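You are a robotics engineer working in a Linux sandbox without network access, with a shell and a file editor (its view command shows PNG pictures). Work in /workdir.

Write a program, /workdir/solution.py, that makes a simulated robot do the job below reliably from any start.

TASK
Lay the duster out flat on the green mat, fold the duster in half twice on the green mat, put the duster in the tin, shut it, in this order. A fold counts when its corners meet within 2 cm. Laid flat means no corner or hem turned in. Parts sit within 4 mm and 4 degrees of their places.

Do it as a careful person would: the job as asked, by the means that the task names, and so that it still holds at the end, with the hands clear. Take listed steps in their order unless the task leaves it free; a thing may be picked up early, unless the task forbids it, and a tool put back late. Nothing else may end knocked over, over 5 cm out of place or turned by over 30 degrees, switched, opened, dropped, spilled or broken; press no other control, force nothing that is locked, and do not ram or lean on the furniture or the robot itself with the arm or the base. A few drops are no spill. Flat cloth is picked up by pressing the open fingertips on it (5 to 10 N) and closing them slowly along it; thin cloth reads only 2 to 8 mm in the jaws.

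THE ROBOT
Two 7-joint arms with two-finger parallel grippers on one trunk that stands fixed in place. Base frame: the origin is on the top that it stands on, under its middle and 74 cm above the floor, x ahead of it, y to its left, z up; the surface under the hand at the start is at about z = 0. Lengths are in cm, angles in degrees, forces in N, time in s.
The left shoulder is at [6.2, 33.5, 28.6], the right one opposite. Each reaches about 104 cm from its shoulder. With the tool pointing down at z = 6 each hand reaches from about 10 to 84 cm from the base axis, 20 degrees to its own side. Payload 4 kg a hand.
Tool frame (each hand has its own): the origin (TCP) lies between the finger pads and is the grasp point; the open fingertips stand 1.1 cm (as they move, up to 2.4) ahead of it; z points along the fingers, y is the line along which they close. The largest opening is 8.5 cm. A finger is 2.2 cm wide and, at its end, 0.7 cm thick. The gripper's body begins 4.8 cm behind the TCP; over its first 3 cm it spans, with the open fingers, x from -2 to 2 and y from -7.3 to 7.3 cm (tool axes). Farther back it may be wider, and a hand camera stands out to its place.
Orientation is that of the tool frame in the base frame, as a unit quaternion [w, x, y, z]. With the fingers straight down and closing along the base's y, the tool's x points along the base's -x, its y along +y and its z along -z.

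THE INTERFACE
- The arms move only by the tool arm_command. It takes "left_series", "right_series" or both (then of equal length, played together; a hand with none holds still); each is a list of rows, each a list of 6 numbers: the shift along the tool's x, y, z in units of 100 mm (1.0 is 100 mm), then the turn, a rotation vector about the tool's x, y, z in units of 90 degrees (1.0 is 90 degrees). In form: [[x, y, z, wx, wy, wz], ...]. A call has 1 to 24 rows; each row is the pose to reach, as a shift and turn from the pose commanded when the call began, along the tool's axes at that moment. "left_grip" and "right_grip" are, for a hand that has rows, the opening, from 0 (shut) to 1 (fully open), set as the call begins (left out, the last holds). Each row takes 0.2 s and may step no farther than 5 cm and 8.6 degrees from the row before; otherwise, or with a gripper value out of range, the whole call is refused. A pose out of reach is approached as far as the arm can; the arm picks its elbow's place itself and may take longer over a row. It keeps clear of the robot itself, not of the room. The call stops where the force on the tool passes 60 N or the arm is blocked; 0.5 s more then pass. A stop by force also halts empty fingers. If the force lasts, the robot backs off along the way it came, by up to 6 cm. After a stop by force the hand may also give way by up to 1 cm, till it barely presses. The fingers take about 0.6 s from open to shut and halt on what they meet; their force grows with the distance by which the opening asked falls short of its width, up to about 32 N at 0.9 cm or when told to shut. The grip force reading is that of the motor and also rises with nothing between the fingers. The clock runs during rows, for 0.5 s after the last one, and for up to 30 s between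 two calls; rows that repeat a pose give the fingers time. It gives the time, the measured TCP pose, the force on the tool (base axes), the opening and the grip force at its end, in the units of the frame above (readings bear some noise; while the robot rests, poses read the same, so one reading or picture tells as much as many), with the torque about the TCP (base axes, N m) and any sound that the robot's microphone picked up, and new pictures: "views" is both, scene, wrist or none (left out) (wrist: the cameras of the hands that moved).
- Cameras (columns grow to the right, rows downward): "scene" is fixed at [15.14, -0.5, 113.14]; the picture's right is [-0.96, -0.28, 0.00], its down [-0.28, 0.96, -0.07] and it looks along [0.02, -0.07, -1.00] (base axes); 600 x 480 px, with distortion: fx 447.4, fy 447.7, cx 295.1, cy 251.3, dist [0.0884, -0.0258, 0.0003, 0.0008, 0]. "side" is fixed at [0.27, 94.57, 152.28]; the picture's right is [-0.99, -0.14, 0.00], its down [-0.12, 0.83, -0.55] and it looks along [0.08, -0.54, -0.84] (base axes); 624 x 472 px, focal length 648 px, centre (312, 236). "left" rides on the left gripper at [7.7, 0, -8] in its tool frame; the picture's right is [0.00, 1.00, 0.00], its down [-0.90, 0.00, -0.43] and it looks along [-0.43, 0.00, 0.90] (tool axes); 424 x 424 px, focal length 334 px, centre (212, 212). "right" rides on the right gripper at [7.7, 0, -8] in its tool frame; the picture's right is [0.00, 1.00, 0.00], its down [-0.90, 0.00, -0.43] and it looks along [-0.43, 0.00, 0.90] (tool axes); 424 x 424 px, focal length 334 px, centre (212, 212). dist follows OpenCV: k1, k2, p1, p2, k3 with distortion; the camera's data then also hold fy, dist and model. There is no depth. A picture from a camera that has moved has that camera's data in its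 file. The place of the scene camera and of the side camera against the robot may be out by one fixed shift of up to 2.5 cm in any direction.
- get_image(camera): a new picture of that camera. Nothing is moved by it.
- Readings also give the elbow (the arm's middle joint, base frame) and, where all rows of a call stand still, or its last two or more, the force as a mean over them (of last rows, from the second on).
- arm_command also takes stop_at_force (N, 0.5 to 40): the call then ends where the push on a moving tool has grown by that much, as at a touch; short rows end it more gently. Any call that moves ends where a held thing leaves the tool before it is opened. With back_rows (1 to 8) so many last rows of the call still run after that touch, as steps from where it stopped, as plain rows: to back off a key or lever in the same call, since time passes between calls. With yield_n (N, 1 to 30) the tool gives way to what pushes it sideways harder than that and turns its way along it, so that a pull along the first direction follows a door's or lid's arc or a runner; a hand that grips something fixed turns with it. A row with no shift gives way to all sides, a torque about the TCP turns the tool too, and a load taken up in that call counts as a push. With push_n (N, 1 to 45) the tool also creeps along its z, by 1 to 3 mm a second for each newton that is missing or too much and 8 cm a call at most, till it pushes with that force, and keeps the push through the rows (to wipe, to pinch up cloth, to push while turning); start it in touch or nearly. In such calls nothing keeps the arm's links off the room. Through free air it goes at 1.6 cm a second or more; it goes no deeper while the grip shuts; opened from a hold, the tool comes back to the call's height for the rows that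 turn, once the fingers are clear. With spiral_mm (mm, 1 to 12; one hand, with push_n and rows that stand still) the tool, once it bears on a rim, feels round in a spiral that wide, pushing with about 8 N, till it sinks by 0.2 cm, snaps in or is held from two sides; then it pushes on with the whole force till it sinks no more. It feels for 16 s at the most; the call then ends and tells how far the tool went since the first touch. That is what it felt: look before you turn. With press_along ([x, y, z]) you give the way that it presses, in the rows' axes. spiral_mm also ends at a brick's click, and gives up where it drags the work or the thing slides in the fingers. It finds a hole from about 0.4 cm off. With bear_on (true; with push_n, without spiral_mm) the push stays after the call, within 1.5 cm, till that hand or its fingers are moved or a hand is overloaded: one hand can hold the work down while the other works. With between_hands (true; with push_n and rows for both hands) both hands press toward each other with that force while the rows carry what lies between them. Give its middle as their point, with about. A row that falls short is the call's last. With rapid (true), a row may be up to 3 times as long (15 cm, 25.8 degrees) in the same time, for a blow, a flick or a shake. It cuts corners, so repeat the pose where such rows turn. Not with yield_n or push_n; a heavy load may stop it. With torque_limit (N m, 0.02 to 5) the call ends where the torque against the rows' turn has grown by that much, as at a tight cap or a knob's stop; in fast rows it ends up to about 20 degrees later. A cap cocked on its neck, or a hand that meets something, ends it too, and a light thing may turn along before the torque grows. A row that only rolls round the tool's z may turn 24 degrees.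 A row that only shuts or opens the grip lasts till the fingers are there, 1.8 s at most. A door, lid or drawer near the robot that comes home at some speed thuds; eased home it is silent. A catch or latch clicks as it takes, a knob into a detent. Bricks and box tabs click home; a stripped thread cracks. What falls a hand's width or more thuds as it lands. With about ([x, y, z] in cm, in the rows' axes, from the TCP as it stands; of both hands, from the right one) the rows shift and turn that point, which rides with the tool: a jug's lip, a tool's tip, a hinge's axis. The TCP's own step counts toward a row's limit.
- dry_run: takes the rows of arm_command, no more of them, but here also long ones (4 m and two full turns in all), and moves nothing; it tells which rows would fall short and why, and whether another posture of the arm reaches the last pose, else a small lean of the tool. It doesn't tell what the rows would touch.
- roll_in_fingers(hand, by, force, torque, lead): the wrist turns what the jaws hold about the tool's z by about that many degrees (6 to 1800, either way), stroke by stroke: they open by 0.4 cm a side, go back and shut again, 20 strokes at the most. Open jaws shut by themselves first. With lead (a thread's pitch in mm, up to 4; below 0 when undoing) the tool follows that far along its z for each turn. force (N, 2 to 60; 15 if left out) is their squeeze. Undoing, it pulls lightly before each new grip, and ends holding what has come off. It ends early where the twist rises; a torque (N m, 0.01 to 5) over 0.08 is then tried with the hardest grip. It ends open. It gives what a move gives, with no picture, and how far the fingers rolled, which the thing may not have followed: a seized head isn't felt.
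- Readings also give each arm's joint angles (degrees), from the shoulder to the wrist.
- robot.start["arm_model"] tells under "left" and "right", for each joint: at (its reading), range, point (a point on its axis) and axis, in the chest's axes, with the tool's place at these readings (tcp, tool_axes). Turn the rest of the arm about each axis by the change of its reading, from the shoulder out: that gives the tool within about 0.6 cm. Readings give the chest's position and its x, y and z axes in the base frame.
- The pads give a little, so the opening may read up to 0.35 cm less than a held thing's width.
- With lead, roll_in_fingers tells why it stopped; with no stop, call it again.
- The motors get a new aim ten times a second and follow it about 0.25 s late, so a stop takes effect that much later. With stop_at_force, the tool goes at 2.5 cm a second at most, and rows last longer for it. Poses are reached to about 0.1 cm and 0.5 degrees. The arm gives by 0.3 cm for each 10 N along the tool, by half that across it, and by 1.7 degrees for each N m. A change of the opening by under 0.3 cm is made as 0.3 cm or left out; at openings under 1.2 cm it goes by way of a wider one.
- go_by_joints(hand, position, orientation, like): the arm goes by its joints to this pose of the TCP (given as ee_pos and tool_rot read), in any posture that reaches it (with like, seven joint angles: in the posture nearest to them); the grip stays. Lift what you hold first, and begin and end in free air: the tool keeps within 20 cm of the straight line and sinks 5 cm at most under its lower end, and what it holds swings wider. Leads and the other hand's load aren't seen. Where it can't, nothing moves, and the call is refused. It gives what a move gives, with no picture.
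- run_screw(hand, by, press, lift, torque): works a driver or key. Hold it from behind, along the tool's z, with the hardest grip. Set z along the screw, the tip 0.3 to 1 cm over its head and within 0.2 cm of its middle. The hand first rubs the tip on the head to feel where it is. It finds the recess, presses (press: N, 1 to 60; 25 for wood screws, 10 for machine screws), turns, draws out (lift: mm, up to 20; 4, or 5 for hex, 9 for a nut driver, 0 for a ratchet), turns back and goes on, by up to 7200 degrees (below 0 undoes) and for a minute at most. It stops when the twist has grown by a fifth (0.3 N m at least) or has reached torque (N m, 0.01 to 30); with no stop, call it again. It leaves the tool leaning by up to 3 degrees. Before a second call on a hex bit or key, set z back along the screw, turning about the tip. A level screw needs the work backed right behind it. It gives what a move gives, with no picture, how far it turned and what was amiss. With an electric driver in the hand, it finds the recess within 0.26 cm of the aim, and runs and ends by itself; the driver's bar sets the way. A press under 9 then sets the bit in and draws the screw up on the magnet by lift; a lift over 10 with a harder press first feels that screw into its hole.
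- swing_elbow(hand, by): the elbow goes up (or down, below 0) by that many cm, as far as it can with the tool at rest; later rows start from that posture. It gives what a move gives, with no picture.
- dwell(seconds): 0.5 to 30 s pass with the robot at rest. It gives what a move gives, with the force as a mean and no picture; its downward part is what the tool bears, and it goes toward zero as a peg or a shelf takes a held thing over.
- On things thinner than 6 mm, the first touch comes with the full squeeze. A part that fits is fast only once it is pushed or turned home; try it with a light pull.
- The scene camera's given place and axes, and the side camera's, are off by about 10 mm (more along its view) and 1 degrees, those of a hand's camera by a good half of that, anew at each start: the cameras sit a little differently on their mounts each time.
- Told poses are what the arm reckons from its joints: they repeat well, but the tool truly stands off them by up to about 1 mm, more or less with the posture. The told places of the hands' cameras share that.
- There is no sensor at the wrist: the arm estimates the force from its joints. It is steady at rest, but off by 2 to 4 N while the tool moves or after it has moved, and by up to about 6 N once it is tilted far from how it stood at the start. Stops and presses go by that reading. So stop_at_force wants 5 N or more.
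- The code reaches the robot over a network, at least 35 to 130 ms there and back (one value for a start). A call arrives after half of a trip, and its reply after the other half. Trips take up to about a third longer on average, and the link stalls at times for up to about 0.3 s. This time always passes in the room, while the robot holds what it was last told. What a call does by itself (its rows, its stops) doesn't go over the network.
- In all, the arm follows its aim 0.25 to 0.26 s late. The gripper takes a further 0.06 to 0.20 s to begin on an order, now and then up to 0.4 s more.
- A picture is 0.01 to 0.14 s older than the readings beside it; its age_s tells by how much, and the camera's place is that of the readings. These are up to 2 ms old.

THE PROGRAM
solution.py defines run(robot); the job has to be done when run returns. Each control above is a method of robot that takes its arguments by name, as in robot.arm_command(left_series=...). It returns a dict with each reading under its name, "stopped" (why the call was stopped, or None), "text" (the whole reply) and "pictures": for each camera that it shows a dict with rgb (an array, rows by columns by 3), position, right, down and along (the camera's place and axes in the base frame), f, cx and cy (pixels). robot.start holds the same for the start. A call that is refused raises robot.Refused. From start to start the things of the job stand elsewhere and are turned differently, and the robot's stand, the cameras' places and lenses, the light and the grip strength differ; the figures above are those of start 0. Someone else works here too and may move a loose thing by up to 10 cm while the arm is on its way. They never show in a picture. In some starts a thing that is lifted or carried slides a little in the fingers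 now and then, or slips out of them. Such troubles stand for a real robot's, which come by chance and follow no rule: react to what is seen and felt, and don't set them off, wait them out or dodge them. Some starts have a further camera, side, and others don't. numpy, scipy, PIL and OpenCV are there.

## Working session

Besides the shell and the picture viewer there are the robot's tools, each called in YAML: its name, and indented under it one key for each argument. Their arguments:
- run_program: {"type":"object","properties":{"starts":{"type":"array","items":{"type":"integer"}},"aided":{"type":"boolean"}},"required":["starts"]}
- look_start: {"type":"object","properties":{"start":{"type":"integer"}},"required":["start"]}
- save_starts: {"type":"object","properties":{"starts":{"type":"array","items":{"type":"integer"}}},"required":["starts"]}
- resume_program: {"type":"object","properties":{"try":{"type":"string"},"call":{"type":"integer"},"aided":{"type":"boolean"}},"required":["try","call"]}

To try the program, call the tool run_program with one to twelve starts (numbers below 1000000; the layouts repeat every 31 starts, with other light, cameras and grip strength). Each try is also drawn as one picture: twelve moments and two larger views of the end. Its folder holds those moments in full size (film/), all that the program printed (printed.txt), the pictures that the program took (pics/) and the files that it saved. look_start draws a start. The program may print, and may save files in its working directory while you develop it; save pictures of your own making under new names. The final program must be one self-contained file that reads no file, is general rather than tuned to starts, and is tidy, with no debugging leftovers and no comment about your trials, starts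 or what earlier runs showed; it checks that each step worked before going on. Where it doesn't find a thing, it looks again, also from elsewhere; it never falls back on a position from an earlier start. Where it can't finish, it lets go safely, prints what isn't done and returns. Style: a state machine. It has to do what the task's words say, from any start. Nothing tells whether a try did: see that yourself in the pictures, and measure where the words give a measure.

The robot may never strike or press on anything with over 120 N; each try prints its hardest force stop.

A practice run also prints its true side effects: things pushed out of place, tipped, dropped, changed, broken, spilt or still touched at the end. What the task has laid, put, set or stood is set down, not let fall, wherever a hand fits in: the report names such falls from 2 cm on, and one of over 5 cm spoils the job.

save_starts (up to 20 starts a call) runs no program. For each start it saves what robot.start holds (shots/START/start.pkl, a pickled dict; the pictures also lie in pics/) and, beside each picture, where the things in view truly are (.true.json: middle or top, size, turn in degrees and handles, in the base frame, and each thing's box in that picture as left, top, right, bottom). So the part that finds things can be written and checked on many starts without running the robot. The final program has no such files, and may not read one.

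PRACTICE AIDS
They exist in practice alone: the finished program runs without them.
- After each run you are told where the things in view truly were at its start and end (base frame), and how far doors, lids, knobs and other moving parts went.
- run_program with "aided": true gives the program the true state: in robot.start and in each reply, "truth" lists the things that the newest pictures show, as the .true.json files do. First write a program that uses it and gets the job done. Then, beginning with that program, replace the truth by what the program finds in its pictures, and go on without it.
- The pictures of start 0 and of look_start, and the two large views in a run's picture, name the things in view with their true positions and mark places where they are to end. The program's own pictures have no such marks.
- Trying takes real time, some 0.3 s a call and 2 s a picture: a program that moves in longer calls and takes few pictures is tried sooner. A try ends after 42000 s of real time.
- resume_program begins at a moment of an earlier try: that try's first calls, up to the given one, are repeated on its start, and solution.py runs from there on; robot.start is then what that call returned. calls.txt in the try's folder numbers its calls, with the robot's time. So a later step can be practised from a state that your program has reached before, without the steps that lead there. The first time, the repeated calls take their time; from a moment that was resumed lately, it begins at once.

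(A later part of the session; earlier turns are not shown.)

```bash
cd /workdir && cat dev/eyes.py dev/scene.py dev/hands.py dev/flat.py
```

```text
# ---------------------------------------------------------------- looking

class Eyes:
    """Takes pictures, from wherever a thing can be seen best."""

    def __init__(self, robot, arms):
        self.robot, self.arms = robot, arms
        self.gains = {name: white_gains(p["rgb"]) for name, p in robot.start["pictures"].items()}
        self.fixes = {name: np.zeros(6) for name in self.gains}

    def hiding(self, but=None):
        """Balls round the robot's parts, except for one hand."""
        parts = [FIXED_BALLS]
        for hand in HANDS:
            centres, radii = self.arms.balls(hand)
            first = len(HAND_BALLS) if hand == but else 0
            parts.append((centres[0, first:], radii[first:]))
        return np.vstack([c for c, _ in parts]), np.hstack([r for _, r in parts])

    def snap(self, camera, close=False):
        if camera in HANDS:
            self.arms.hold([camera], 1, views="wrist")
            picture, opening = self.arms.reading["pictures"][camera], self.arms.width(camera)
        else:
            picture, opening = self.robot.get_image(camera=camera)["pictures"][camera], None
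        return Sight(picture, self.gains[camera], self.fixes[camera], ((), ()) if close else self.hiding(camera), opening)

    def viewpoint(self, hand, xy, height, reach, yaw=None):
        """The pose from which a hand's camera best sees a round place on the table."""
        poses = np.array([pose((0, 0), 0, y, lean, y) for y in range(0, 360, 15) for lean in (-32, -20, -8, 4, 16)])
        tcp, rot = frames(poses)
        eye, aim = tcp + rot @ CAMERA_PLACE, rot @ CAMERA_AIM
        wanted = np.r_[xy[:2], 0] + aim * height / aim[:, 2:]
        poses[:, :3] = wanted - eye
        poses = unwound(hand, poses)
        ring = np.array([np.r_[xy[:2] + reach * unit(a), 0] for a in range(0, 360, 30)])
        other = self.arms.balls(OTHER[hand])
        centres, radii = np.vstack([FIXED_BALLS[0], other[0][0]]), np.r_[FIXED_BALLS[1], other[1]]
        hidden = [np.mean([(rod_distance(centres, e, p) < radii).any() for p in ring]) for e in wanted]
        here = self.arms.where(hand)
        turn = abs(poses[:, 3] - here[3]) / 150 if yaw is None else abs(nearest(poses[:, 3], yaw) - yaw) / 30
        cost = (2 * np.maximum(SAFE_GAP + 1 - room_for(hand, poses, self.arms.boxes, other), 0) + turn
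                + 3 * np.array(hidden) + np.degrees(np.arccos(-aim[:, 2])) / 20
                + np.maximum(abs(posture(hand, poses)[0][:, 6]) - 130, 0) / 10)
        return poses[cost.argmin()]

    def look(self, hand, xy, height, reach=10.0, yaw=None):
        self.arms.travel(hand, self.viewpoint(hand, xy, height, reach, yaw), grip={hand: FULL_OPENING})
        return self.snap(hand)


# ---------------------------------------------------------------- the things

PARK = {"left": pose((20, 62), 26, 60), "right": pose((46, -36), 24, 0)}
ROOM = [Rect((115, 0), 0, (100, 400), 200), Rect((0, -111), 0, (400, 100), 200), Rect((50, 92), 0, (28, 100), 32)]
SEARCH = np.array([(36, -20), (42, 4), (30, -40), (18, -14), (24, 18)], float)
TIN_SIDE, TIN_HEIGHT, TIN_WALL = 18.6, 5.0, 0.5
LID_HEIGHT = 1.5


class Scene:
    """Finds the things and keeps where they were last seen."""

    def __init__(self, arms, eyes):
        self.arms, self.eyes = arms, eyes
        self.mat = self.tin = self.lid = self.duster = None
        self.mind()

    def mind(self, *boxes):
        """Sets which boxes the arms keep clear of, besides the room."""
        self.arms.boxes = ROOM + list(boxes)

    def park(self, hand):
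        if dist(self.arms.where(hand)[:3], PARK[hand][:3]) > 2:
            self.arms.travel(hand, unwound(hand, PARK[hand]))

    def overview(self, colour, least):
        """A colour's largest patch on the work top, from the fixed camera, if need be with the arms aside."""
        for aside in ((), HANDS):
            for hand in aside:
                self.park(hand)
            chart = Chart([self.eyes.snap("scene")], colour, (25, -10), 48, 0.5).keep_largest(2.0)
            if chart.area > least:
                return chart
        return None

    def find_mat(self):
        """Finds the mat, and by it how the hand cameras sit on their mounts."""
        seen = self.overview("green", 700)
        if seen is None:
            raise Trouble("the mat is not in sight")
        rough = bounding(seen.rim, 0.2)
        corner = max(rough.corners(), key=lambda c: c[0] - c[1])
        near = corner + (rough.centre - corner) * 0.35
        views = {"left": ((near, 32, 8, -140), (near, 26, 8, 50), (rough.centre, 56, 18, -40)),
                 "right": ((rough.centre, 56, 18, 70), (near, 26, 8, -30), (near, 32, 8, 170))}
        sights = []
        for hand, places in views.items():
            self.park(OTHER[hand])
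            sights += [(hand, self.eyes.look(hand, *place)) for place in places]
        wide = Chart([sights[2][1], sights[3][1]], "green", rough.centre, 35, 0.4).keep_largest(1.5)
        if wide.area < 700:
            raise Trouble("the mat is not in sight")
        mat, fixes = calibrate(sights, bounding(wide.rim, 0.2))
        self.mat = mat.facing(0)
        self.eyes.fixes.update(fixes)

    def find_boxes(self):
        """Finds the tin and its lid, from as many places as that takes."""
        self.park("left")
        sights = []
        for place in SEARCH:
            sights.append(self.eyes.look("right", place, 62, 20))
            found = {knob: square for square, knob in find_squares(sights, TIN_SIDE, (30, -15), 45, 0.45)}
            if len(found) == 2:
                self.tin, self.lid = fit_box(sights, found[False], TIN_HEIGHT)[0], fit_box(sights, found[True], LID_HEIGHT)[0]
                return self.mind(self.tin, self.lid)
        raise Trouble("the tin and its lid are not both in sight")

    def measure(self, box, views=2):
        """Looks closely at a box that was seen before, and follows it if it has been moved."""
        self.park("left")
        sights = []
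        for _ in range(views + 2):
            yaw = self.arms.where("right")[3] + 150 if sights else None
            sights.append(self.eyes.look("right", box.centre, 32 + box.top, 12, yaw))
            if self.follow(box, sights) > 0.6 and len(sights) >= views:
                return sights
        self.tin = self.lid = None
        raise Trouble("the tin or its lid is not where it was")

    @staticmethod
    def follow(box, sights):
        """Fits a box's place to sights; gives the share of its outline that they bear out."""
        guesses = [box] + [square for square, _ in find_squares(sights, TIN_SIDE, box.centre, 13, 0.15)[:1]]
        fit, share = max((fit_box(sights, guess, box.top) for guess in guesses), key=lambda f: f[1])
        if share > 0.25:
            box.centre, box.yaw = fit.centre, nearest(fit.yaw, box.yaw, 90)
        return share

    def find_duster(self):
        """The duster's outline, from as many places as it takes to see nearly all of it."""
        if self.duster is None:
            seen = self.overview("yellow", 40)
            self.duster = SEARCH[0] if seen is None else seen.rim.mean(0)
        hand = "left" if self.duster[1] < -8 and self.duster[0] < 25 else "right"
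        self.park(OTHER[hand])
        sights, places = [], list(SEARCH)
        while len(sights) < 3 and places:
            yaw = self.arms.where(hand)[3] + 110 if sights else None
            sights.append(self.eyes.look(hand, self.duster, 48, 16, yaw))
            outline = Outline(sights, self.duster, 30)
            if outline.area < 60:
                sights, self.duster = [], places.pop(0)
                continue
            self.duster = outline.centre
            if outline.open.mean() > 0.9:
                break
        if not sights:
            self.duster = None
            raise Trouble("the duster is not in sight")
        return outline

    def support(self, xy):
        """The height of what cloth lies on at a place."""
        return self.lid.top if self.lid.outside(xy) < 1 else 0.0


# ---------------------------------------------------------------- taking hold of cloth

# How far in from the edge the fingers stand, their opening and push, and whether they stand beside the cloth.
# Fingers on the cloth gather its top layer alone; fingers on both sides of a corner gather all layers.
Pinch = namedtuple("Pinch", "depth opening push beside")
ON_TOP = Pinch(3.0, 3.6, 7.5, False)
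AT_HEM = Pinch(2.0, 3.6, 7.5, False)
ROUND_CORNER = Pinch(1.4, 5.8, 4.0, True)
ROUND_PACKET = Pinch(1.9, 6.8, 4.0, True)
PRESSING = Pinch(3.2, 2.0, 5.0, False)
LEANS = np.array([pose((0, 0), 0, 0, lean, toward) for lean in (12, 26) for toward in range(0, 360, 45)] + [0 * UP])


class Hands:
    """The ways in which a hand takes, carries and lets go of cloth."""

    def __init__(self, arms, eyes, scene):
        self.arms, self.eyes, self.scene = arms, eyes, scene

    def options(self, hand, tip, pinch, later=()):
        """Poses with both fingertips level for a pinch at a tip, the best first, and their costs.

        later holds the (place, turn) pairs that the hand is to go on to.
        """
        spot = tip.place + pinch.depth * unit(tip.inward)
        twists = (0, -10, 10) if pinch.beside else (0, -12, 12, -24, 24)
        side, twist, lean = np.array(list(product((0, 180), twists, range(-22, 33, 6)))).T
        heights = 0.3 + self.scene.support(spot) + 1.1 * np.sin(np.radians(abs(lean)))
        poses = unwound(hand, [pose(spot, z, tip.inward + s + t, l, tip.inward + t)
                               for z, s, t, l in zip(heights, side, twist, lean)])
        room = np.minimum(room_for(hand, poses, self.arms.boxes), room_for(hand, poses + 9 * UP, self.arms.boxes) + 1)
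        cost = (twist / 24)**2 + (lean / 14)**2 + pinch.beside * (np.minimum(lean, 0) / 6)**2
        cost = cost + 2 * np.maximum(1.5 - room, 0)**2
        for (xy, turn), yaw in product(later, np.unique(poses[:, 3])):
            ends = pose(xy, 2.5, yaw + turn) + LEANS
            cramped = max(2 - room_for(hand, ends, self.arms.boxes).max(), 0)
            cost[poses[:, 3] == yaw] += (roll_excess(hand, xy, yaw + turn) / 8)**2 + cramped**2 / 2
        return poses[cost.argsort()], np.sort(cost)

    def nearer_hand(self, tip, pinch, later, rather):
        """The hand that can best work alone at a tip, its pose there and the cost of that."""
        best = {hand: [column[0] for column in self.options(hand, tip, pinch, later)] for hand in HANDS}
        hand = min(HANDS, key=lambda h: best[h][1] + 2 * (h != rather))
        return hand, *best[hand]

    def hover(self, hand, p, opening):
        """Takes the hand over pose p, with its camera nearly above the fingertips' place, and looks."""
        over = np.array([p + pose(-back * unit(p[3]), 11, 0) for back in (5, 2.5, 0)])
        room = room_for(hand, over, self.arms.boxes, self.arms.balls(OTHER[hand]))
        self.arms.travel(hand, over[np.minimum(room, 1.5).argmax()], grip={hand: opening})
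        return Outline([self.eyes.snap(hand, close=True)], p[:2], 9)

    def take(self, hand, p, tip, pinch, outline):
        """Looks again at a tip of the outline and pinches the cloth there."""
        for attempt in range(3):
            close = self.hover(hand, p, pinch.opening)
            again = close.tip_near(tip.place, 2.5) if tip.quality > 0 else None
            if again is not None:
                p = p + pose(again.place - tip.place, 0, 0)
                tip = again
            elif attempt == 0 and close.differs(outline):
                raise Trouble("the duster is not where it was")
            if self.arms.pinch(hand, p + pose(0.4 * attempt * unit(tip.inward), 0, 0), pinch.opening, pinch.push + attempt):
                return
            self.arms.move({hand: p + 6 * UP}, grip={hand: pinch.opening})
        raise Trouble("the duster does not come into the fingers")

    def carry(self, routes, **options):
        """Moves hands that hold the duster, and makes sure that they still do."""
        arrived = self.arms.glide(routes, fixed_end=False, step=2.5, **options)
        if not all(self.arms.holds(hand) for hand in routes):
            raise Trouble("the duster slipped out of the fingers")
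        if not arrived:
            raise Trouble("the hands were stopped on their way")

    def let_go(self, hand):
        """Sets held cloth down, spreads it with the opening fingers and lifts the hand."""
        p, push = self.arms.where(hand), 4 + np.clip(self.arms.force(hand)[2], -1, 4)
        self.arms.touch(hand, p - UP * (p[2] + 0.4))
        self.arms.press(hand, [self.arms.where(hand)] * 4, push, grip={hand: 4.0})
        self.lift(hand)

    def lift(self, *hands):
        self.arms.glide({hand: self.arms.where(hand) + 10 * UP for hand in hands}, fixed_end=False)


class Pair:
    """Both hands holding the duster, on a line that runs from the right hand to the left."""

    def __init__(self, hands, tips, pinch, later):
        """Plans the grips; later holds, by hand, the (place, turn) pairs that it is to go on to."""
        self.hands, self.arms, self.tips, self.pinch = hands, hands.arms, tips, pinch
        self.along = nearest(heading(tips["left"].place - tips["right"].place), 45)
        self.apart = np.clip(2 * (20 - dist(tips["left"].place, tips["right"].place)), 0, 12)
        (lefts, left_cost), (rights, right_cost) = (hands.options(h, tips[h], pinch, later[h]) for h in HANDS)
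        i, k = np.indices((12, 12)).reshape(2, -1)
        leaning = rights[k] + pose((0, 0), 0, 0, self.apart, self.along + 180)
        gaps = ball_gap(arm_balls("left", lefts[i]), arm_balls("right", leaning))
        cost = left_cost[i] + right_cost[k] + 2 * np.maximum(1.5 - gaps, 0)**2
        self.cost, self.poses = cost.min(), {"left": lefts[i[cost.argmin()]], "right": rights[k[cost.argmin()]]}

    def take(self, outline):
        arms = self.arms
        self.hands.scene.park("left")
        self.hands.take("right", self.poses["right"], self.tips["right"], self.pinch, outline)
        slack = 0.6 * self.pinch.beside * unit(self.along)
        self.hands.carry({"right": arms.where("right") + pose(slack, 0.4, 0, self.apart, self.along + 180)})
        self.hands.take("left", self.poses["left"], self.tips["left"], self.pinch, outline)
        left, right = (arms.where(hand) for hand in HANDS)
        self.middle, self.span = (left + right)[:2] / 2, dist(left[:2], right[:2])
        self.along = nearest(heading((left - right)[:2]), self.along)
        self.yaws = {"left": left[3] - self.along, "right": right[3] - self.along}

    def routes(self, stops):
        """Poses for stops of (middle, height, heading of the line, lean to its left)."""
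        return {hand: [pose(middle + side * self.span / 2 * unit(along), z, along + self.yaws[hand], lean, along + 90)
                       + pose((0, 0), 0, 0, side * self.apart, along) for middle, z, along, lean in stops]
                for hand, side in (("left", 1), ("right", -1))}

    def go(self, stops):
        self.hands.carry(self.routes(stops))
        self.middle, _, self.along, _ = stops[-1]

    def stretch(self, span):
        """Draws the hands apart to a span, or less where the cloth comes taut."""
        if span > self.span + 0.5:
            goal = self.arms.where("left") + pose((span - self.span) * unit(self.along), 0, 0)
            taut = not self.arms.move({"left": goal}, step=0.35, stop_at_force=5)
            span = dist(*(self.arms.where(hand)[:2] for hand in HANDS)) - 1.2 * taut
        self.span, self.apart = span, self.apart * (span < 18)

    def release(self, ahead, aside=0.0):
        """Opens the fingers a little, strokes the freed edge to the line's left and lifts the hands."""
        self.arms.hold(HANDS, 3, grip=dict.fromkeys(HANDS, 2.3))
        if ahead:
            self.arms.glide({hand: self.arms.where(hand) + pose(ahead * unit(self.along + 90) + side * aside * unit(self.along), 0, 0)
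                             for hand, side in (("left", 1), ("right", -1))}, fixed_end=False, step=1.2)
        self.hands.lift(*HANDS)


# ---------------------------------------------------------------- laying flat

POSTS = (((6, 33), 4.7), ((0, 0), 5.4), ((6, -33), 4.7))
# Cloth that is laid face down leaves the fingers forward, and its edge ends so far ahead of them.
FLOP = 5.9
HEM_SPAN = 23.5
# Distance before the end, offset to the side away from the robot, and height, on the way down.
LAY_PATH = ((29, 3, 31), (25, 3, 26), (17, 2.5, 19), (8.5, 1, 11), (2.5, 0, 5), (0, 0, 2.2))
# Places against the mat's middle, each with the height at which hanging cloth passes it.
DRAG_PATH = (((6, -22), 38), ((9, -10), 25), ((15, 1), 13), ((16.5, 13), 1.2))


def spare(sheet, mat):
    """How far (cm) a sheet lies inside the mat and off the robot's feet."""
    feet = [sheet.outside(np.array(centre)) - radius for centre, radius in POSTS]
    return min(0.5 - mat.outside(sheet.corners()).max(), *feet)


def resting_place(sheet, mat):
    """The place on the mat that has room for a sheet and takes the least turning."""
    def cost(v):
        room = min(spare(Rect(v[:2], v[2], sheet.size), mat), 1.5)
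        return ((v[2] - sheet.yaw) / 40)**2 + dist(v[:2], sheet.centre) / 200 - room

    starts = [np.r_[mat.centre, sheet.yaw + turn] for turn in (-30, 0, 30)]
    fits = [minimize(cost, v, method="Nelder-Mead", options={"initial_simplex": v + np.eye(4, 3) * 3, "xatol": 0.05})
            for v in starts]
    v = min(fits, key=lambda fit: fit.fun).x
    return Rect(v[:2], v[2], sheet.size)


class Spreader:
    """Opens the duster and places it on the mat."""

    def __init__(self, hands):
        self.hands, self.arms, self.scene = hands, hands.arms, hands.scene

    def trail(self, hand, inward, hanging):
        """Draws the cloth that one hand holds over the mat, so that it trails behind and opens."""
        start = self.arms.where(hand)
        route, place, facing = [start + UP * (max(38 - start[2], 0) if hanging else 0.4)], start[:2], inward
        for spot, z in DRAG_PATH[0 if hanging else 1:]:
            spot = self.scene.mat.at(*spot)
            facing = nearest(heading(place - spot) if len(route) > hanging else self.scene.mat.yaw - 105, facing)
            yaw = start[3] + facing - inward
            route.append(pose(spot, z if hanging else 1.2, yaw + roll_excess(hand, spot, yaw)))
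            place = spot
        self.hands.carry({hand: route})
        self.hands.let_go(hand)

    def drag(self, outline, attempt):
        """Takes the duster by one point and trails it: flat where it lies before the mat, else hanging."""
        mat, tin = self.scene.mat, self.scene.tin
        way = unit(mat.yaw + 75)
        tips = outline.tips + [outline.farthest(heading(way) + turn) for turn in (0, -90, 180, 90)]
        hanging = attempt > 1 or (outline.centre - mat.centre) @ way > -15 or tin.outside(outline.rim).min() < 0.5
        if tin.outside(outline.centre) < 0:
            tips = [Tip(tin.centre - ON_TOP.depth * unit(tin.yaw), tin.yaw, 0)]
            self.scene.mind(self.scene.lid)
        plans = []
        for tip in tips:
            later = [(mat.at(*DRAG_PATH[-1][0]), nearest(mat.yaw - 97 - tip.inward, 0))]
            hand, p, cost = self.hands.nearer_hand(tip, ON_TOP, later, "left")
            plans.append((cost - 3 * tip.quality - (0 if hanging else tip.place @ way), hand, p, tip))
        plans.sort(key=lambda plan: plan[0])
        _, hand, p, tip = plans[attempt % 2 if hanging and len(plans) > 1 else 0]
        self.scene.park(OTHER[hand])
        self.hands.take(hand, p, tip, ON_TOP, outline)
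        self.trail(hand, tip.inward, hanging)
        self.scene.mind(tin, self.scene.lid)
        self.scene.duster = mat.at(11, -2)

    def plan_lay(self, outline, least):
        """The best pair of tips to lift the duster by, with the place to lay it; None if there is none."""
        mat, best = self.scene.mat, None
        for right, left in product(outline.tips, repeat=2):
            line = left.place - right.place
            along = nearest(heading(line), 45)
            if not (12 < np.linalg.norm(line) < SIDE + 2 and -45 < along < 125):
                continue
            askew = nearest(right.inward - along - 45, 0), nearest(left.inward - along - 135, 0)
            merit = (right.quality + 0.1) * (left.quality + 0.1) * np.exp(-np.sum(np.square(askew)) / 60**2)
            if merit < least:
                continue
            sure = min(right.quality, left.quality) > 0.6
            sheet = Rect(mat.at(2.8, -1.6) if sure else mat.at(10, -4), mat.yaw + 10, SIDE)
            later = {hand: [(sheet.at(side * HEM_SPAN / 2, SIDE / 2 - FLOP + 2), sheet.yaw - along - skew)]
                     for hand, side, skew in zip(("right", "left"), (-1, 1), askew)}
            pair = Pair(self.hands, {"left": left, "right": right}, ROUND_CORNER, later)
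            merit *= np.exp(-pair.cost / 8)
            if pair.cost < 12 and (best is None or merit > best[0]):
                best = merit, pair, sheet
        return best and best[1:]

    def lay(self, outline, pair, sheet):
        """Lifts the duster by two tips till it hangs, and lays it down with its upper face below."""
        pair.take(outline)
        pair.go([(pair.middle, 5, pair.along, 0)])
        for hand, square in (("right", 45), ("left", 135)):
            pair.yaws[hand] += nearest(square + pair.along - pair.tips[hand].inward, 0)
        pair.span = min(pair.span, HEM_SPAN)
        stops = [(sheet.at(aside, SIDE / 2 - FLOP - before), z, sheet.yaw, 0) for before, aside, z in LAY_PATH]
        pair.go([(pair.middle, 20, pair.along, 0), (stops[0][0], 34, sheet.yaw, 0)])
        pair.stretch(HEM_SPAN)
        pair.go(stops[:1])
        pair.go(stops[1:])
        pair.release(3.5, 1.5)
        self.scene.duster = sheet.centre

    def tug(self, outline, sheet, tips):
        """Slides the corner that lies farthest inside its place out to it, under the pressing fingertips."""
        arms, goal = self.arms, resting_place(sheet, self.scene.mat)
        outward = np.array([unit(goal.yaw + 45 + 90 * k) for k in range(4)])
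        wanted = goal.corners() - [tip.place for tip in tips]
        k = ((wanted * outward).sum(1) + 0.5 * np.linalg.norm(wanted, axis=1)).argmax()
        end, turn = goal.corners()[k] - PRESSING.depth * outward[k], goal.yaw - sheet.yaw
        tip = Tip(tips[k].place, sheet.yaw + 225 + 90 * k, 0)
        hand, p, _ = self.hands.nearer_hand(tip, PRESSING, [(end, turn)], "right")
        self.scene.park(OTHER[hand])
        if self.hands.hover(hand, p, PRESSING.opening).differs(outline):
            raise Trouble("the duster is not where it was")
        push = arms.bear_on(hand, p, PRESSING.opening, PRESSING.push) + PRESSING.push
        rows = arms.steer({hand: turned(arms.where(hand), end, turn)}, fixed_end=False)
        arms.press(hand, arms.trace(rows, 1.8, 6)[hand], push)
        self.hands.lift(hand)
        self.scene.duster = goal.centre
```

```bash
cd /workdir && cat dev/fold.py dev/tin.py dev/main.py
```

```text
# ---------------------------------------------------------------- folding

# Distance before the end, height and lean of the hands while they lay the hanging halves down.
DRAPE_PATH = ((18, 15, 15), (14, 11.5, 15), (7, 5.5, 20), (0, 1.0, 25))
# Share of the way and height of the hands while they turn one half over onto the other.
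FLIP_PATH = ((0.08, 4.5), (0.3, 9), (0.57, 11), (0.81, 8.5), (0.95, 4.8), (1, 2.2))
FOLD_AHEAD = 1.8
MAT_BORDER = 2.2


def fold_by_draping(hands, outline, tips):
    """Lifts the flat duster along its middle line and lays the hanging halves down together."""
    mat = hands.scene.mat
    corners = np.array([tip.place for tip in tips])
    near, *_, far = sorted((corners + np.roll(corners, 1, 0)) / 2, key=lambda middle: middle @ unit(mat.yaw))
    along = heading(far - near)
    end = np.array([mat.size[0] / 2 - MAT_BORDER - FOLD_AHEAD, MAT_BORDER + (SIDE - mat.size[1]) / 2])
    later = {hand: [(mat.at(*end + [0, side * SIDE / 2]), mat.yaw + 90 - along)] for hand, side in zip(HANDS, (1, -1))}
    pair = Pair(hands, {"right": Tip(near, along, 0), "left": Tip(far, along + 180, 0)}, AT_HEM, later)
    pair.take(outline)
    pair.go([(pair.middle, 15, pair.along, 0), (mat.at(*end - [9, 0]), 15, mat.yaw + 50, -5)])
    pair.go([(mat.at(*end - [before, 0]), z, mat.yaw + 90, -lean) for before, z, lean in DRAPE_PATH])
    pair.release(0)
    hands.scene.duster = mat.at(*end - [5, 0])


def fold_by_flipping(hands, outline, strip):
    """Takes one end of the folded duster by its corners and turns it over onto the other end."""
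    far_left, far_right, right, left = outline.corner_tips(strip)
    ways = {"left": far_left.place - left.place, "right": far_right.place - right.place}
    ways = {hand: way * (1 - (FLOP + 1) / np.linalg.norm(way)) for hand, way in ways.items()}
    tips = {"left": left, "right": right}
    pair = Pair(hands, tips, ROUND_CORNER, {hand: [(tips[hand].place + ways[hand], 0)] for hand in HANDS})
    pair.take(outline)
    start, way = pair.middle - 0.3 * unit(pair.along), (ways["left"] + ways["right"]) / 2
    pair.go([(start + share * way, z, pair.along, 0) for share, z in FLIP_PATH])
    pair.release(3.5, 0.5)
    hands.scene.duster = strip.at(0, SIDE / 4)


# ---------------------------------------------------------------- the tin

# Place along the tin and height of the hands while they lay the hanging packet into it.
STOW_PATH = ((-4, 17.5), (-6.8, 15), (-6.5, 12.5), (-2, 9.5), (2.5, 6), (5.4, 3.6))
KNOB_GRIP = 1.7
SEATED = 3.8


def parking_place(tin, lid, mat):
    """The nearest place for the tin that leaves room for spreading the duster, with its cost."""
    clear = [Rect(mat.at(5, -2), mat.yaw, mat.size + [10, 12]), Rect(mat.at(0, -30), mat.yaw, (28, 24))]

    def overlap(box, other):
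        return max(1 - min(other.outside(box.rim()).min(), box.outside(other.corners()).min()), 0)

    def cost(box):
        between = Rect((box.centre + tin.centre) / 2, (box.yaw + tin.yaw) / 2, TIN_SIDE)
        return (dist(box.centre, tin.centre) + abs(box.yaw - tin.yaw) / 10 + 12 * sum(overlap(box, zone) for zone in clear)
                + 200 * sum(overlap(box, solid) for solid in (lid, *ROOM[:2])) + 200 * overlap(between, lid)
                + 3 * max(dist(box.centre, SHOULDER["left"][:2]) - 72, 0))

    shifts = product(range(-6, 25, 2), range(-26, 9, 2), (0, nearest(mat.yaw - tin.yaw, 0, 90)))
    best = min((Rect(tin.centre + [x, y], tin.yaw + turn, TIN_SIDE, TIN_HEIGHT) for x, y, turn in shifts), key=cost)
    return best, cost(tin) - cost(best)


def move_tin(arms, scene, goal):
    """Takes the tin by a wall and sets it down at goal."""
    hand, tin = "right", scene.tin
    turn, reach = goal.yaw - tin.yaw, (TIN_SIDE - TIN_WALL) / 2
    out = tin.yaw + np.repeat([0, 90, 180, 270], 2)
    poses = unwound(hand, [pose(tin.centre + reach * unit(a), 2.2, a + side) for a, side in zip(out, [90, -90] * 4)])
    ends = np.array([turned(p, goal.centre + reach * unit(a + turn), turn) for a, p in zip(out, poses)])
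    room = np.minimum(room_for(hand, poses, ROOM), room_for(hand, ends, ROOM))
    best = (np.minimum(room, 5) - abs(poses[:, 3] - arms.where(hand)[3]) / 200).argmax()
    p, end = poses[best], ends[best]
    arms.travel(hand, p + 8 * UP, grip={hand: 3.6})
    before = tin.centre
    scene.follow(tin, [scene.eyes.snap(hand)])
    if dist(tin.centre, before) > 1.0:
        return
    if arms.move({hand: p}, step=1.0, stop_at_force=8):
        arms.hold([hand], 2, grip={hand: 0})
    if arms.holds(hand):
        arms.move({hand: [p + 1.2 * UP, end + 1.2 * UP]}, step=1.5, turn=5)
        arms.touch(hand, arms.where(hand) - 1.6 * UP, 6)
        tin.centre, tin.yaw = tin.centre + arms.where(hand)[:2] - p[:2] + (goal.centre - end[:2]) - (tin.centre - p[:2]), goal.yaw
    arms.hold([hand], 2, grip={hand: 3.0})
    arms.move({hand: arms.where(hand) + 9 * UP})


def stow_packet(hands, outline, packet):
    """Lifts the folded duster by the ends of its last fold and lays it into the tin."""
    arms, scene, tin = hands.arms, hands.scene, hands.scene.tin
    *_, right, left = outline.corner_tips(packet)
    tips, plans = {"left": left, "right": right}, []
    for yaw in nearest(tin.yaw + np.arange(0, 360, 90), 60):
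        goal = Rect(tin.centre, yaw, TIN_SIDE)
        later = {hand: [(goal.at(side * 5.7, -STOW_PATH[-1][0]), yaw - packet.yaw)] for hand, side in zip(HANDS, (1, -1))}
        pair = Pair(hands, tips, ROUND_PACKET, later)
        plans.append((pair.cost + ((yaw - 70) / 45)**2, yaw, pair))
    _, yaw, pair = min(plans, key=lambda plan: plan[0])
    pair.take(outline)
    pair.go([(pair.middle + 3 * unit(pair.along + 90), 9, pair.along, 0),
             (pair.middle + 6 * unit(pair.along + 90), 22, pair.along, 0),
             (tin.centre + 4 * unit(yaw + 90), 22, yaw, 0)])
    scene.follow(tin, [hands.eyes.snap(hand) for hand in HANDS])
    yaw = nearest(tin.yaw, yaw, 90)
    scene.mind(scene.lid)
    scene.duster = tin.centre
    pair.go([(tin.centre + ahead * unit(yaw - 90), z, yaw, 0) for ahead, z in ((-4, 22), *STOW_PATH)])
    pair.release(0)
    scene.mind(tin, scene.lid)


def lies_in_tin(sights, tin):
    """Whether the duster is seen inside the tin, with nothing of it on or over the rim."""
    chart = Chart(sights, "yellow", tin.centre, 16, 0.15, z=TIN_HEIGHT, blue_hides=False)
    depth = tin.outside(chart.xy[chart.mask])
    inside, over = ((depth < -TIN_WALL).sum() * chart.cell**2, (depth > -TIN_WALL / 2).sum() * chart.cell**2)
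    return inside > 80 and over < 0.6


def put_lid_on(arms, scene):
    """Takes the lid by its knob and presses it onto the tin; True if it went home."""
    tin, lid = scene.tin, scene.lid
    turn = nearest(tin.yaw - lid.yaw, 0, 90)
    yaws, leans = np.array(list(product(range(0, 360, 15), range(-20, 21, 5)))).T
    heights = lid.top - LID_HEIGHT + KNOB_GRIP + 1.1 * np.sin(np.radians(abs(leans)))
    plans = []
    for hand in HANDS:
        poses = unwound(hand, [pose(lid.centre, z, yaw, lean, yaw) for z, yaw, lean in zip(heights, yaws, leans)])
        ends = np.array([turned(p, tin.centre, turn) for p in poses]) + SEATED * UP
        room = np.min([room_for(hand, q, ROOM) for q in (poses, (poses + ends) / 2, ends)], axis=0)
        cost = (2 * np.maximum(2 - room, 0)**2 + (leans / 10)**2 + 3 * (hand == "left")
                + abs(poses[:, 3] - arms.where(hand)[3]) / 200)
        plans.append((cost.min(), hand, poses[cost.argmin()]))
    _, hand, p = min(plans, key=lambda plan: plan[0])
    scene.park(OTHER[hand])
    arms.travel(hand, p + 10 * UP, grip={hand: 5.0})
    before = lid.centre
    scene.follow(lid, [scene.eyes.snap(hand)])
    if dist(lid.centre, before) > 1.0:
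        return False
    arms.move({hand: p + 2.5 * UP})
    if not arms.touch(hand, p, 6):
        arms.hold([hand], 2, grip={hand: 0})
    home = False
    if arms.holds(hand) and arms.width(hand) > 2:
        p = arms.where(hand)
        seat = turned(p, tin.centre, turn) + (SEATED + LID_HEIGHT - lid.top) * UP
        home = seat_lid(arms, hand, p, seat)
        lid.centre, lid.yaw, lid.top = (tin.centre, tin.yaw, SEATED + LID_HEIGHT) if home else (lid.centre, lid.yaw, lid.top)
    arms.hold([hand], 2, grip={hand: 5.0})
    arms.move({hand: arms.where(hand) + 8 * UP})
    return home


def seat_lid(arms, hand, start, seat):
    """Carries the held lid to its seat and presses it home; if it does not go in, takes it back."""
    over, lifted = seat + 2.6 * UP, start + UP * (seat[2] + 2.6 - start[2])
    if not arms.move({hand: [lifted, over]}, step=2.5, turn=5) or arms.width(hand) < 2:
        return False
    zero = np.clip(arms.force(hand)[2], -4, 4)
    arms.touch(hand, seat - 0.6 * UP, 6)
    for options in ({}, {"spiral_mm": 5}):
        arms.press(hand, [arms.where(hand)] * 5, zero + 15, **options)
        if arms.where(hand)[2] < seat[2] + 0.3:
            return True
    arms.move({hand: [over, lifted, start + UP]}, step=2.5, turn=5)
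    arms.touch(hand, start - 0.6 * UP, 6)
    return False


# ---------------------------------------------------------------- the job

MOST_STEPS = 48
FOLDED = SIDE / 2 + 0.2
LEFT_TO_DO = {"find_things": 0, "make_room": 0, "spread": 0, "fold_once": 1, "fold_twice": 1, "stow": 2, "check_tin": 2, "shut": 3}
STEPS = ("laying the duster flat on the mat", "folding it twice", "putting it in the tin", "shutting the tin")


class Job:
    """The state machine. Each state looks whether the step before it has worked, acts, and names the next."""

    def __init__(self, robot):
        self.robot, self.arms = robot, Arms(robot)
        self.eyes = Eyes(robot, self.arms)
        self.scene = Scene(self.arms, self.eyes)
        self.hands = Hands(self.arms, self.eyes, self.scene)
        self.spreader = Spreader(self.hands)
        self.tin_moves = self.drags = self.lays = self.tugs = 0
        self.tangled = False
        self.flat = None

    def run(self):
        state = "find_things"
        for _ in range(MOST_STEPS):
            try:
                if state != "find_things" and self.scene.tin is None:
                    self.scene.find_boxes()
                state = getattr(self, state)()
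            except (Trouble, self.robot.Refused) as trouble:
                print(f"{state}: {trouble}")
                self.let_go()
                state = "spread" if state == "fold_once" else state
            if state == "done":
                return
        print("Not done:", ", ".join(STEPS[LEFT_TO_DO[state]:]))

    def let_go(self):
        """Sets down whatever the hands still hold and takes them clear."""
        arms = self.arms
        try:
            for hand in HANDS:
                if not arms.holds(hand):
                    arms.hold([hand], 1, grip={hand: max(arms.width(hand), 2.5)})
                    if arms.where(hand)[2] < 8:
                        self.hands.lift(hand)
            holding = [hand for hand in HANDS if arms.holds(hand)]
            if len(holding) == 1 and arms.where(holding[0])[2] > 8 and arms.width(holding[0]) < 2:
                self.scene.park(OTHER[holding[0]])
                self.spreader.trail(holding[0], self.scene.mat.yaw - 105, hanging=True)
            elif holding:
                arms.move({hand: arms.where(hand) * (1 - UP) + 1.5 * UP for hand in holding}, step=0.5, stop_at_force=5)
                arms.hold(holding, 2, grip={hand: arms.width(hand) + 2.2 for hand in holding})
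                self.hands.lift(*holding)
        except (Trouble, self.robot.Refused):
            arms.hold(HANDS, 2, grip=dict.fromkeys(HANDS, 4.0))
        self.scene.mind(*(box for box in (self.scene.tin, self.scene.lid) if box))

    def start_over(self):
        self.tangled, self.drags, self.lays, self.tugs = True, 0, 0, 0
        return "spread"

    def find_things(self):
        self.arms.set_posture("right", PARK["right"])
        self.scene.find_mat()
        self.scene.find_boxes()
        return "make_room"

    def make_room(self):
        scene = self.scene
        scene.measure(scene.tin, views=1)
        goal, gain = parking_place(scene.tin, scene.lid, scene.mat)
        if gain < 12 or self.tin_moves > 2:
            return "spread"
        self.tin_moves += 1
        move_tin(self.arms, scene, goal)
        return "make_room"

    def spread(self):
        outline = self.scene.find_duster()
        sheet = outline.fit((SIDE, SIDE))
        tips = outline.corner_tips(sheet)
        share, (short, over) = outline.area / SIDE**2, outline.misfit(sheet)
        patient = self.tugs < 6
        if share > (0.965 if patient else 0.94) and short < 1.3 and spare(sheet, self.scene.mat) > (-0.7 if patient else -1.5):
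            self.flat = outline, tips
            return "fold_once"
        if share > 0.86 and short < 3.5 and self.tugs < 8:
            self.tugs += 1
            self.spreader.tug(outline, sheet, tips)
            return "spread"
        self.tugs = 0
        plan = None if self.tangled or self.lays > 2 else self.spreader.plan_lay(outline, 0.02 if self.drags else 0.2)
        if plan and outline.centre[1] > self.scene.mat.centre[1] - 22:
            self.lays += 1
            self.spreader.lay(outline, *plan)
        else:
            self.tangled, self.drags, self.lays = False, self.drags + 1, 0
            self.spreader.drag(outline, self.drags - 1)
        return "spread"

    def fold_once(self):
        self.tugs = 0
        fold_by_draping(self.hands, *self.flat)
        return "fold_twice"

    def folded_shape(self, outline, length):
        """The rectangle that the duster fills when folded to a length, or None where its corners do not meet."""
        shape = outline.fit((FOLDED, length))
        short, over = outline.misfit(shape)
        return shape if short < 2.2 and over < 1.5 else None

    def fold_twice(self):
        outline = self.scene.find_duster()
        strip = self.folded_shape(outline, SIDE)
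        if strip is None or self.scene.mat.outside(strip.corners()).max() > 1.5:
            return self.start_over()
        fold_by_flipping(self.hands, outline, Rect(strip.centre, nearest(strip.yaw, self.scene.mat.yaw, 180), strip.size))
        return "stow"

    def stow(self):
        self.scene.measure(self.scene.tin, views=1)
        outline = self.scene.find_duster()
        packet = self.folded_shape(outline, FOLDED)
        if packet is None:
            return self.start_over()
        stow_packet(self.hands, outline, packet.facing(self.scene.mat.yaw))
        return "check_tin"

    def check_tin(self):
        sights = self.scene.measure(self.scene.tin)
        return "shut" if lies_in_tin(sights, self.scene.tin) else self.start_over()

    def shut(self):
        scene = self.scene
        scene.measure(scene.lid)
        if put_lid_on(self.arms, scene):
            scene.measure(scene.lid, views=1)
            if dist(scene.lid.centre, scene.tin.centre) < 1.0:
                return "done"
        return "check_tin"


def run(robot):
    Job(robot).run()
```

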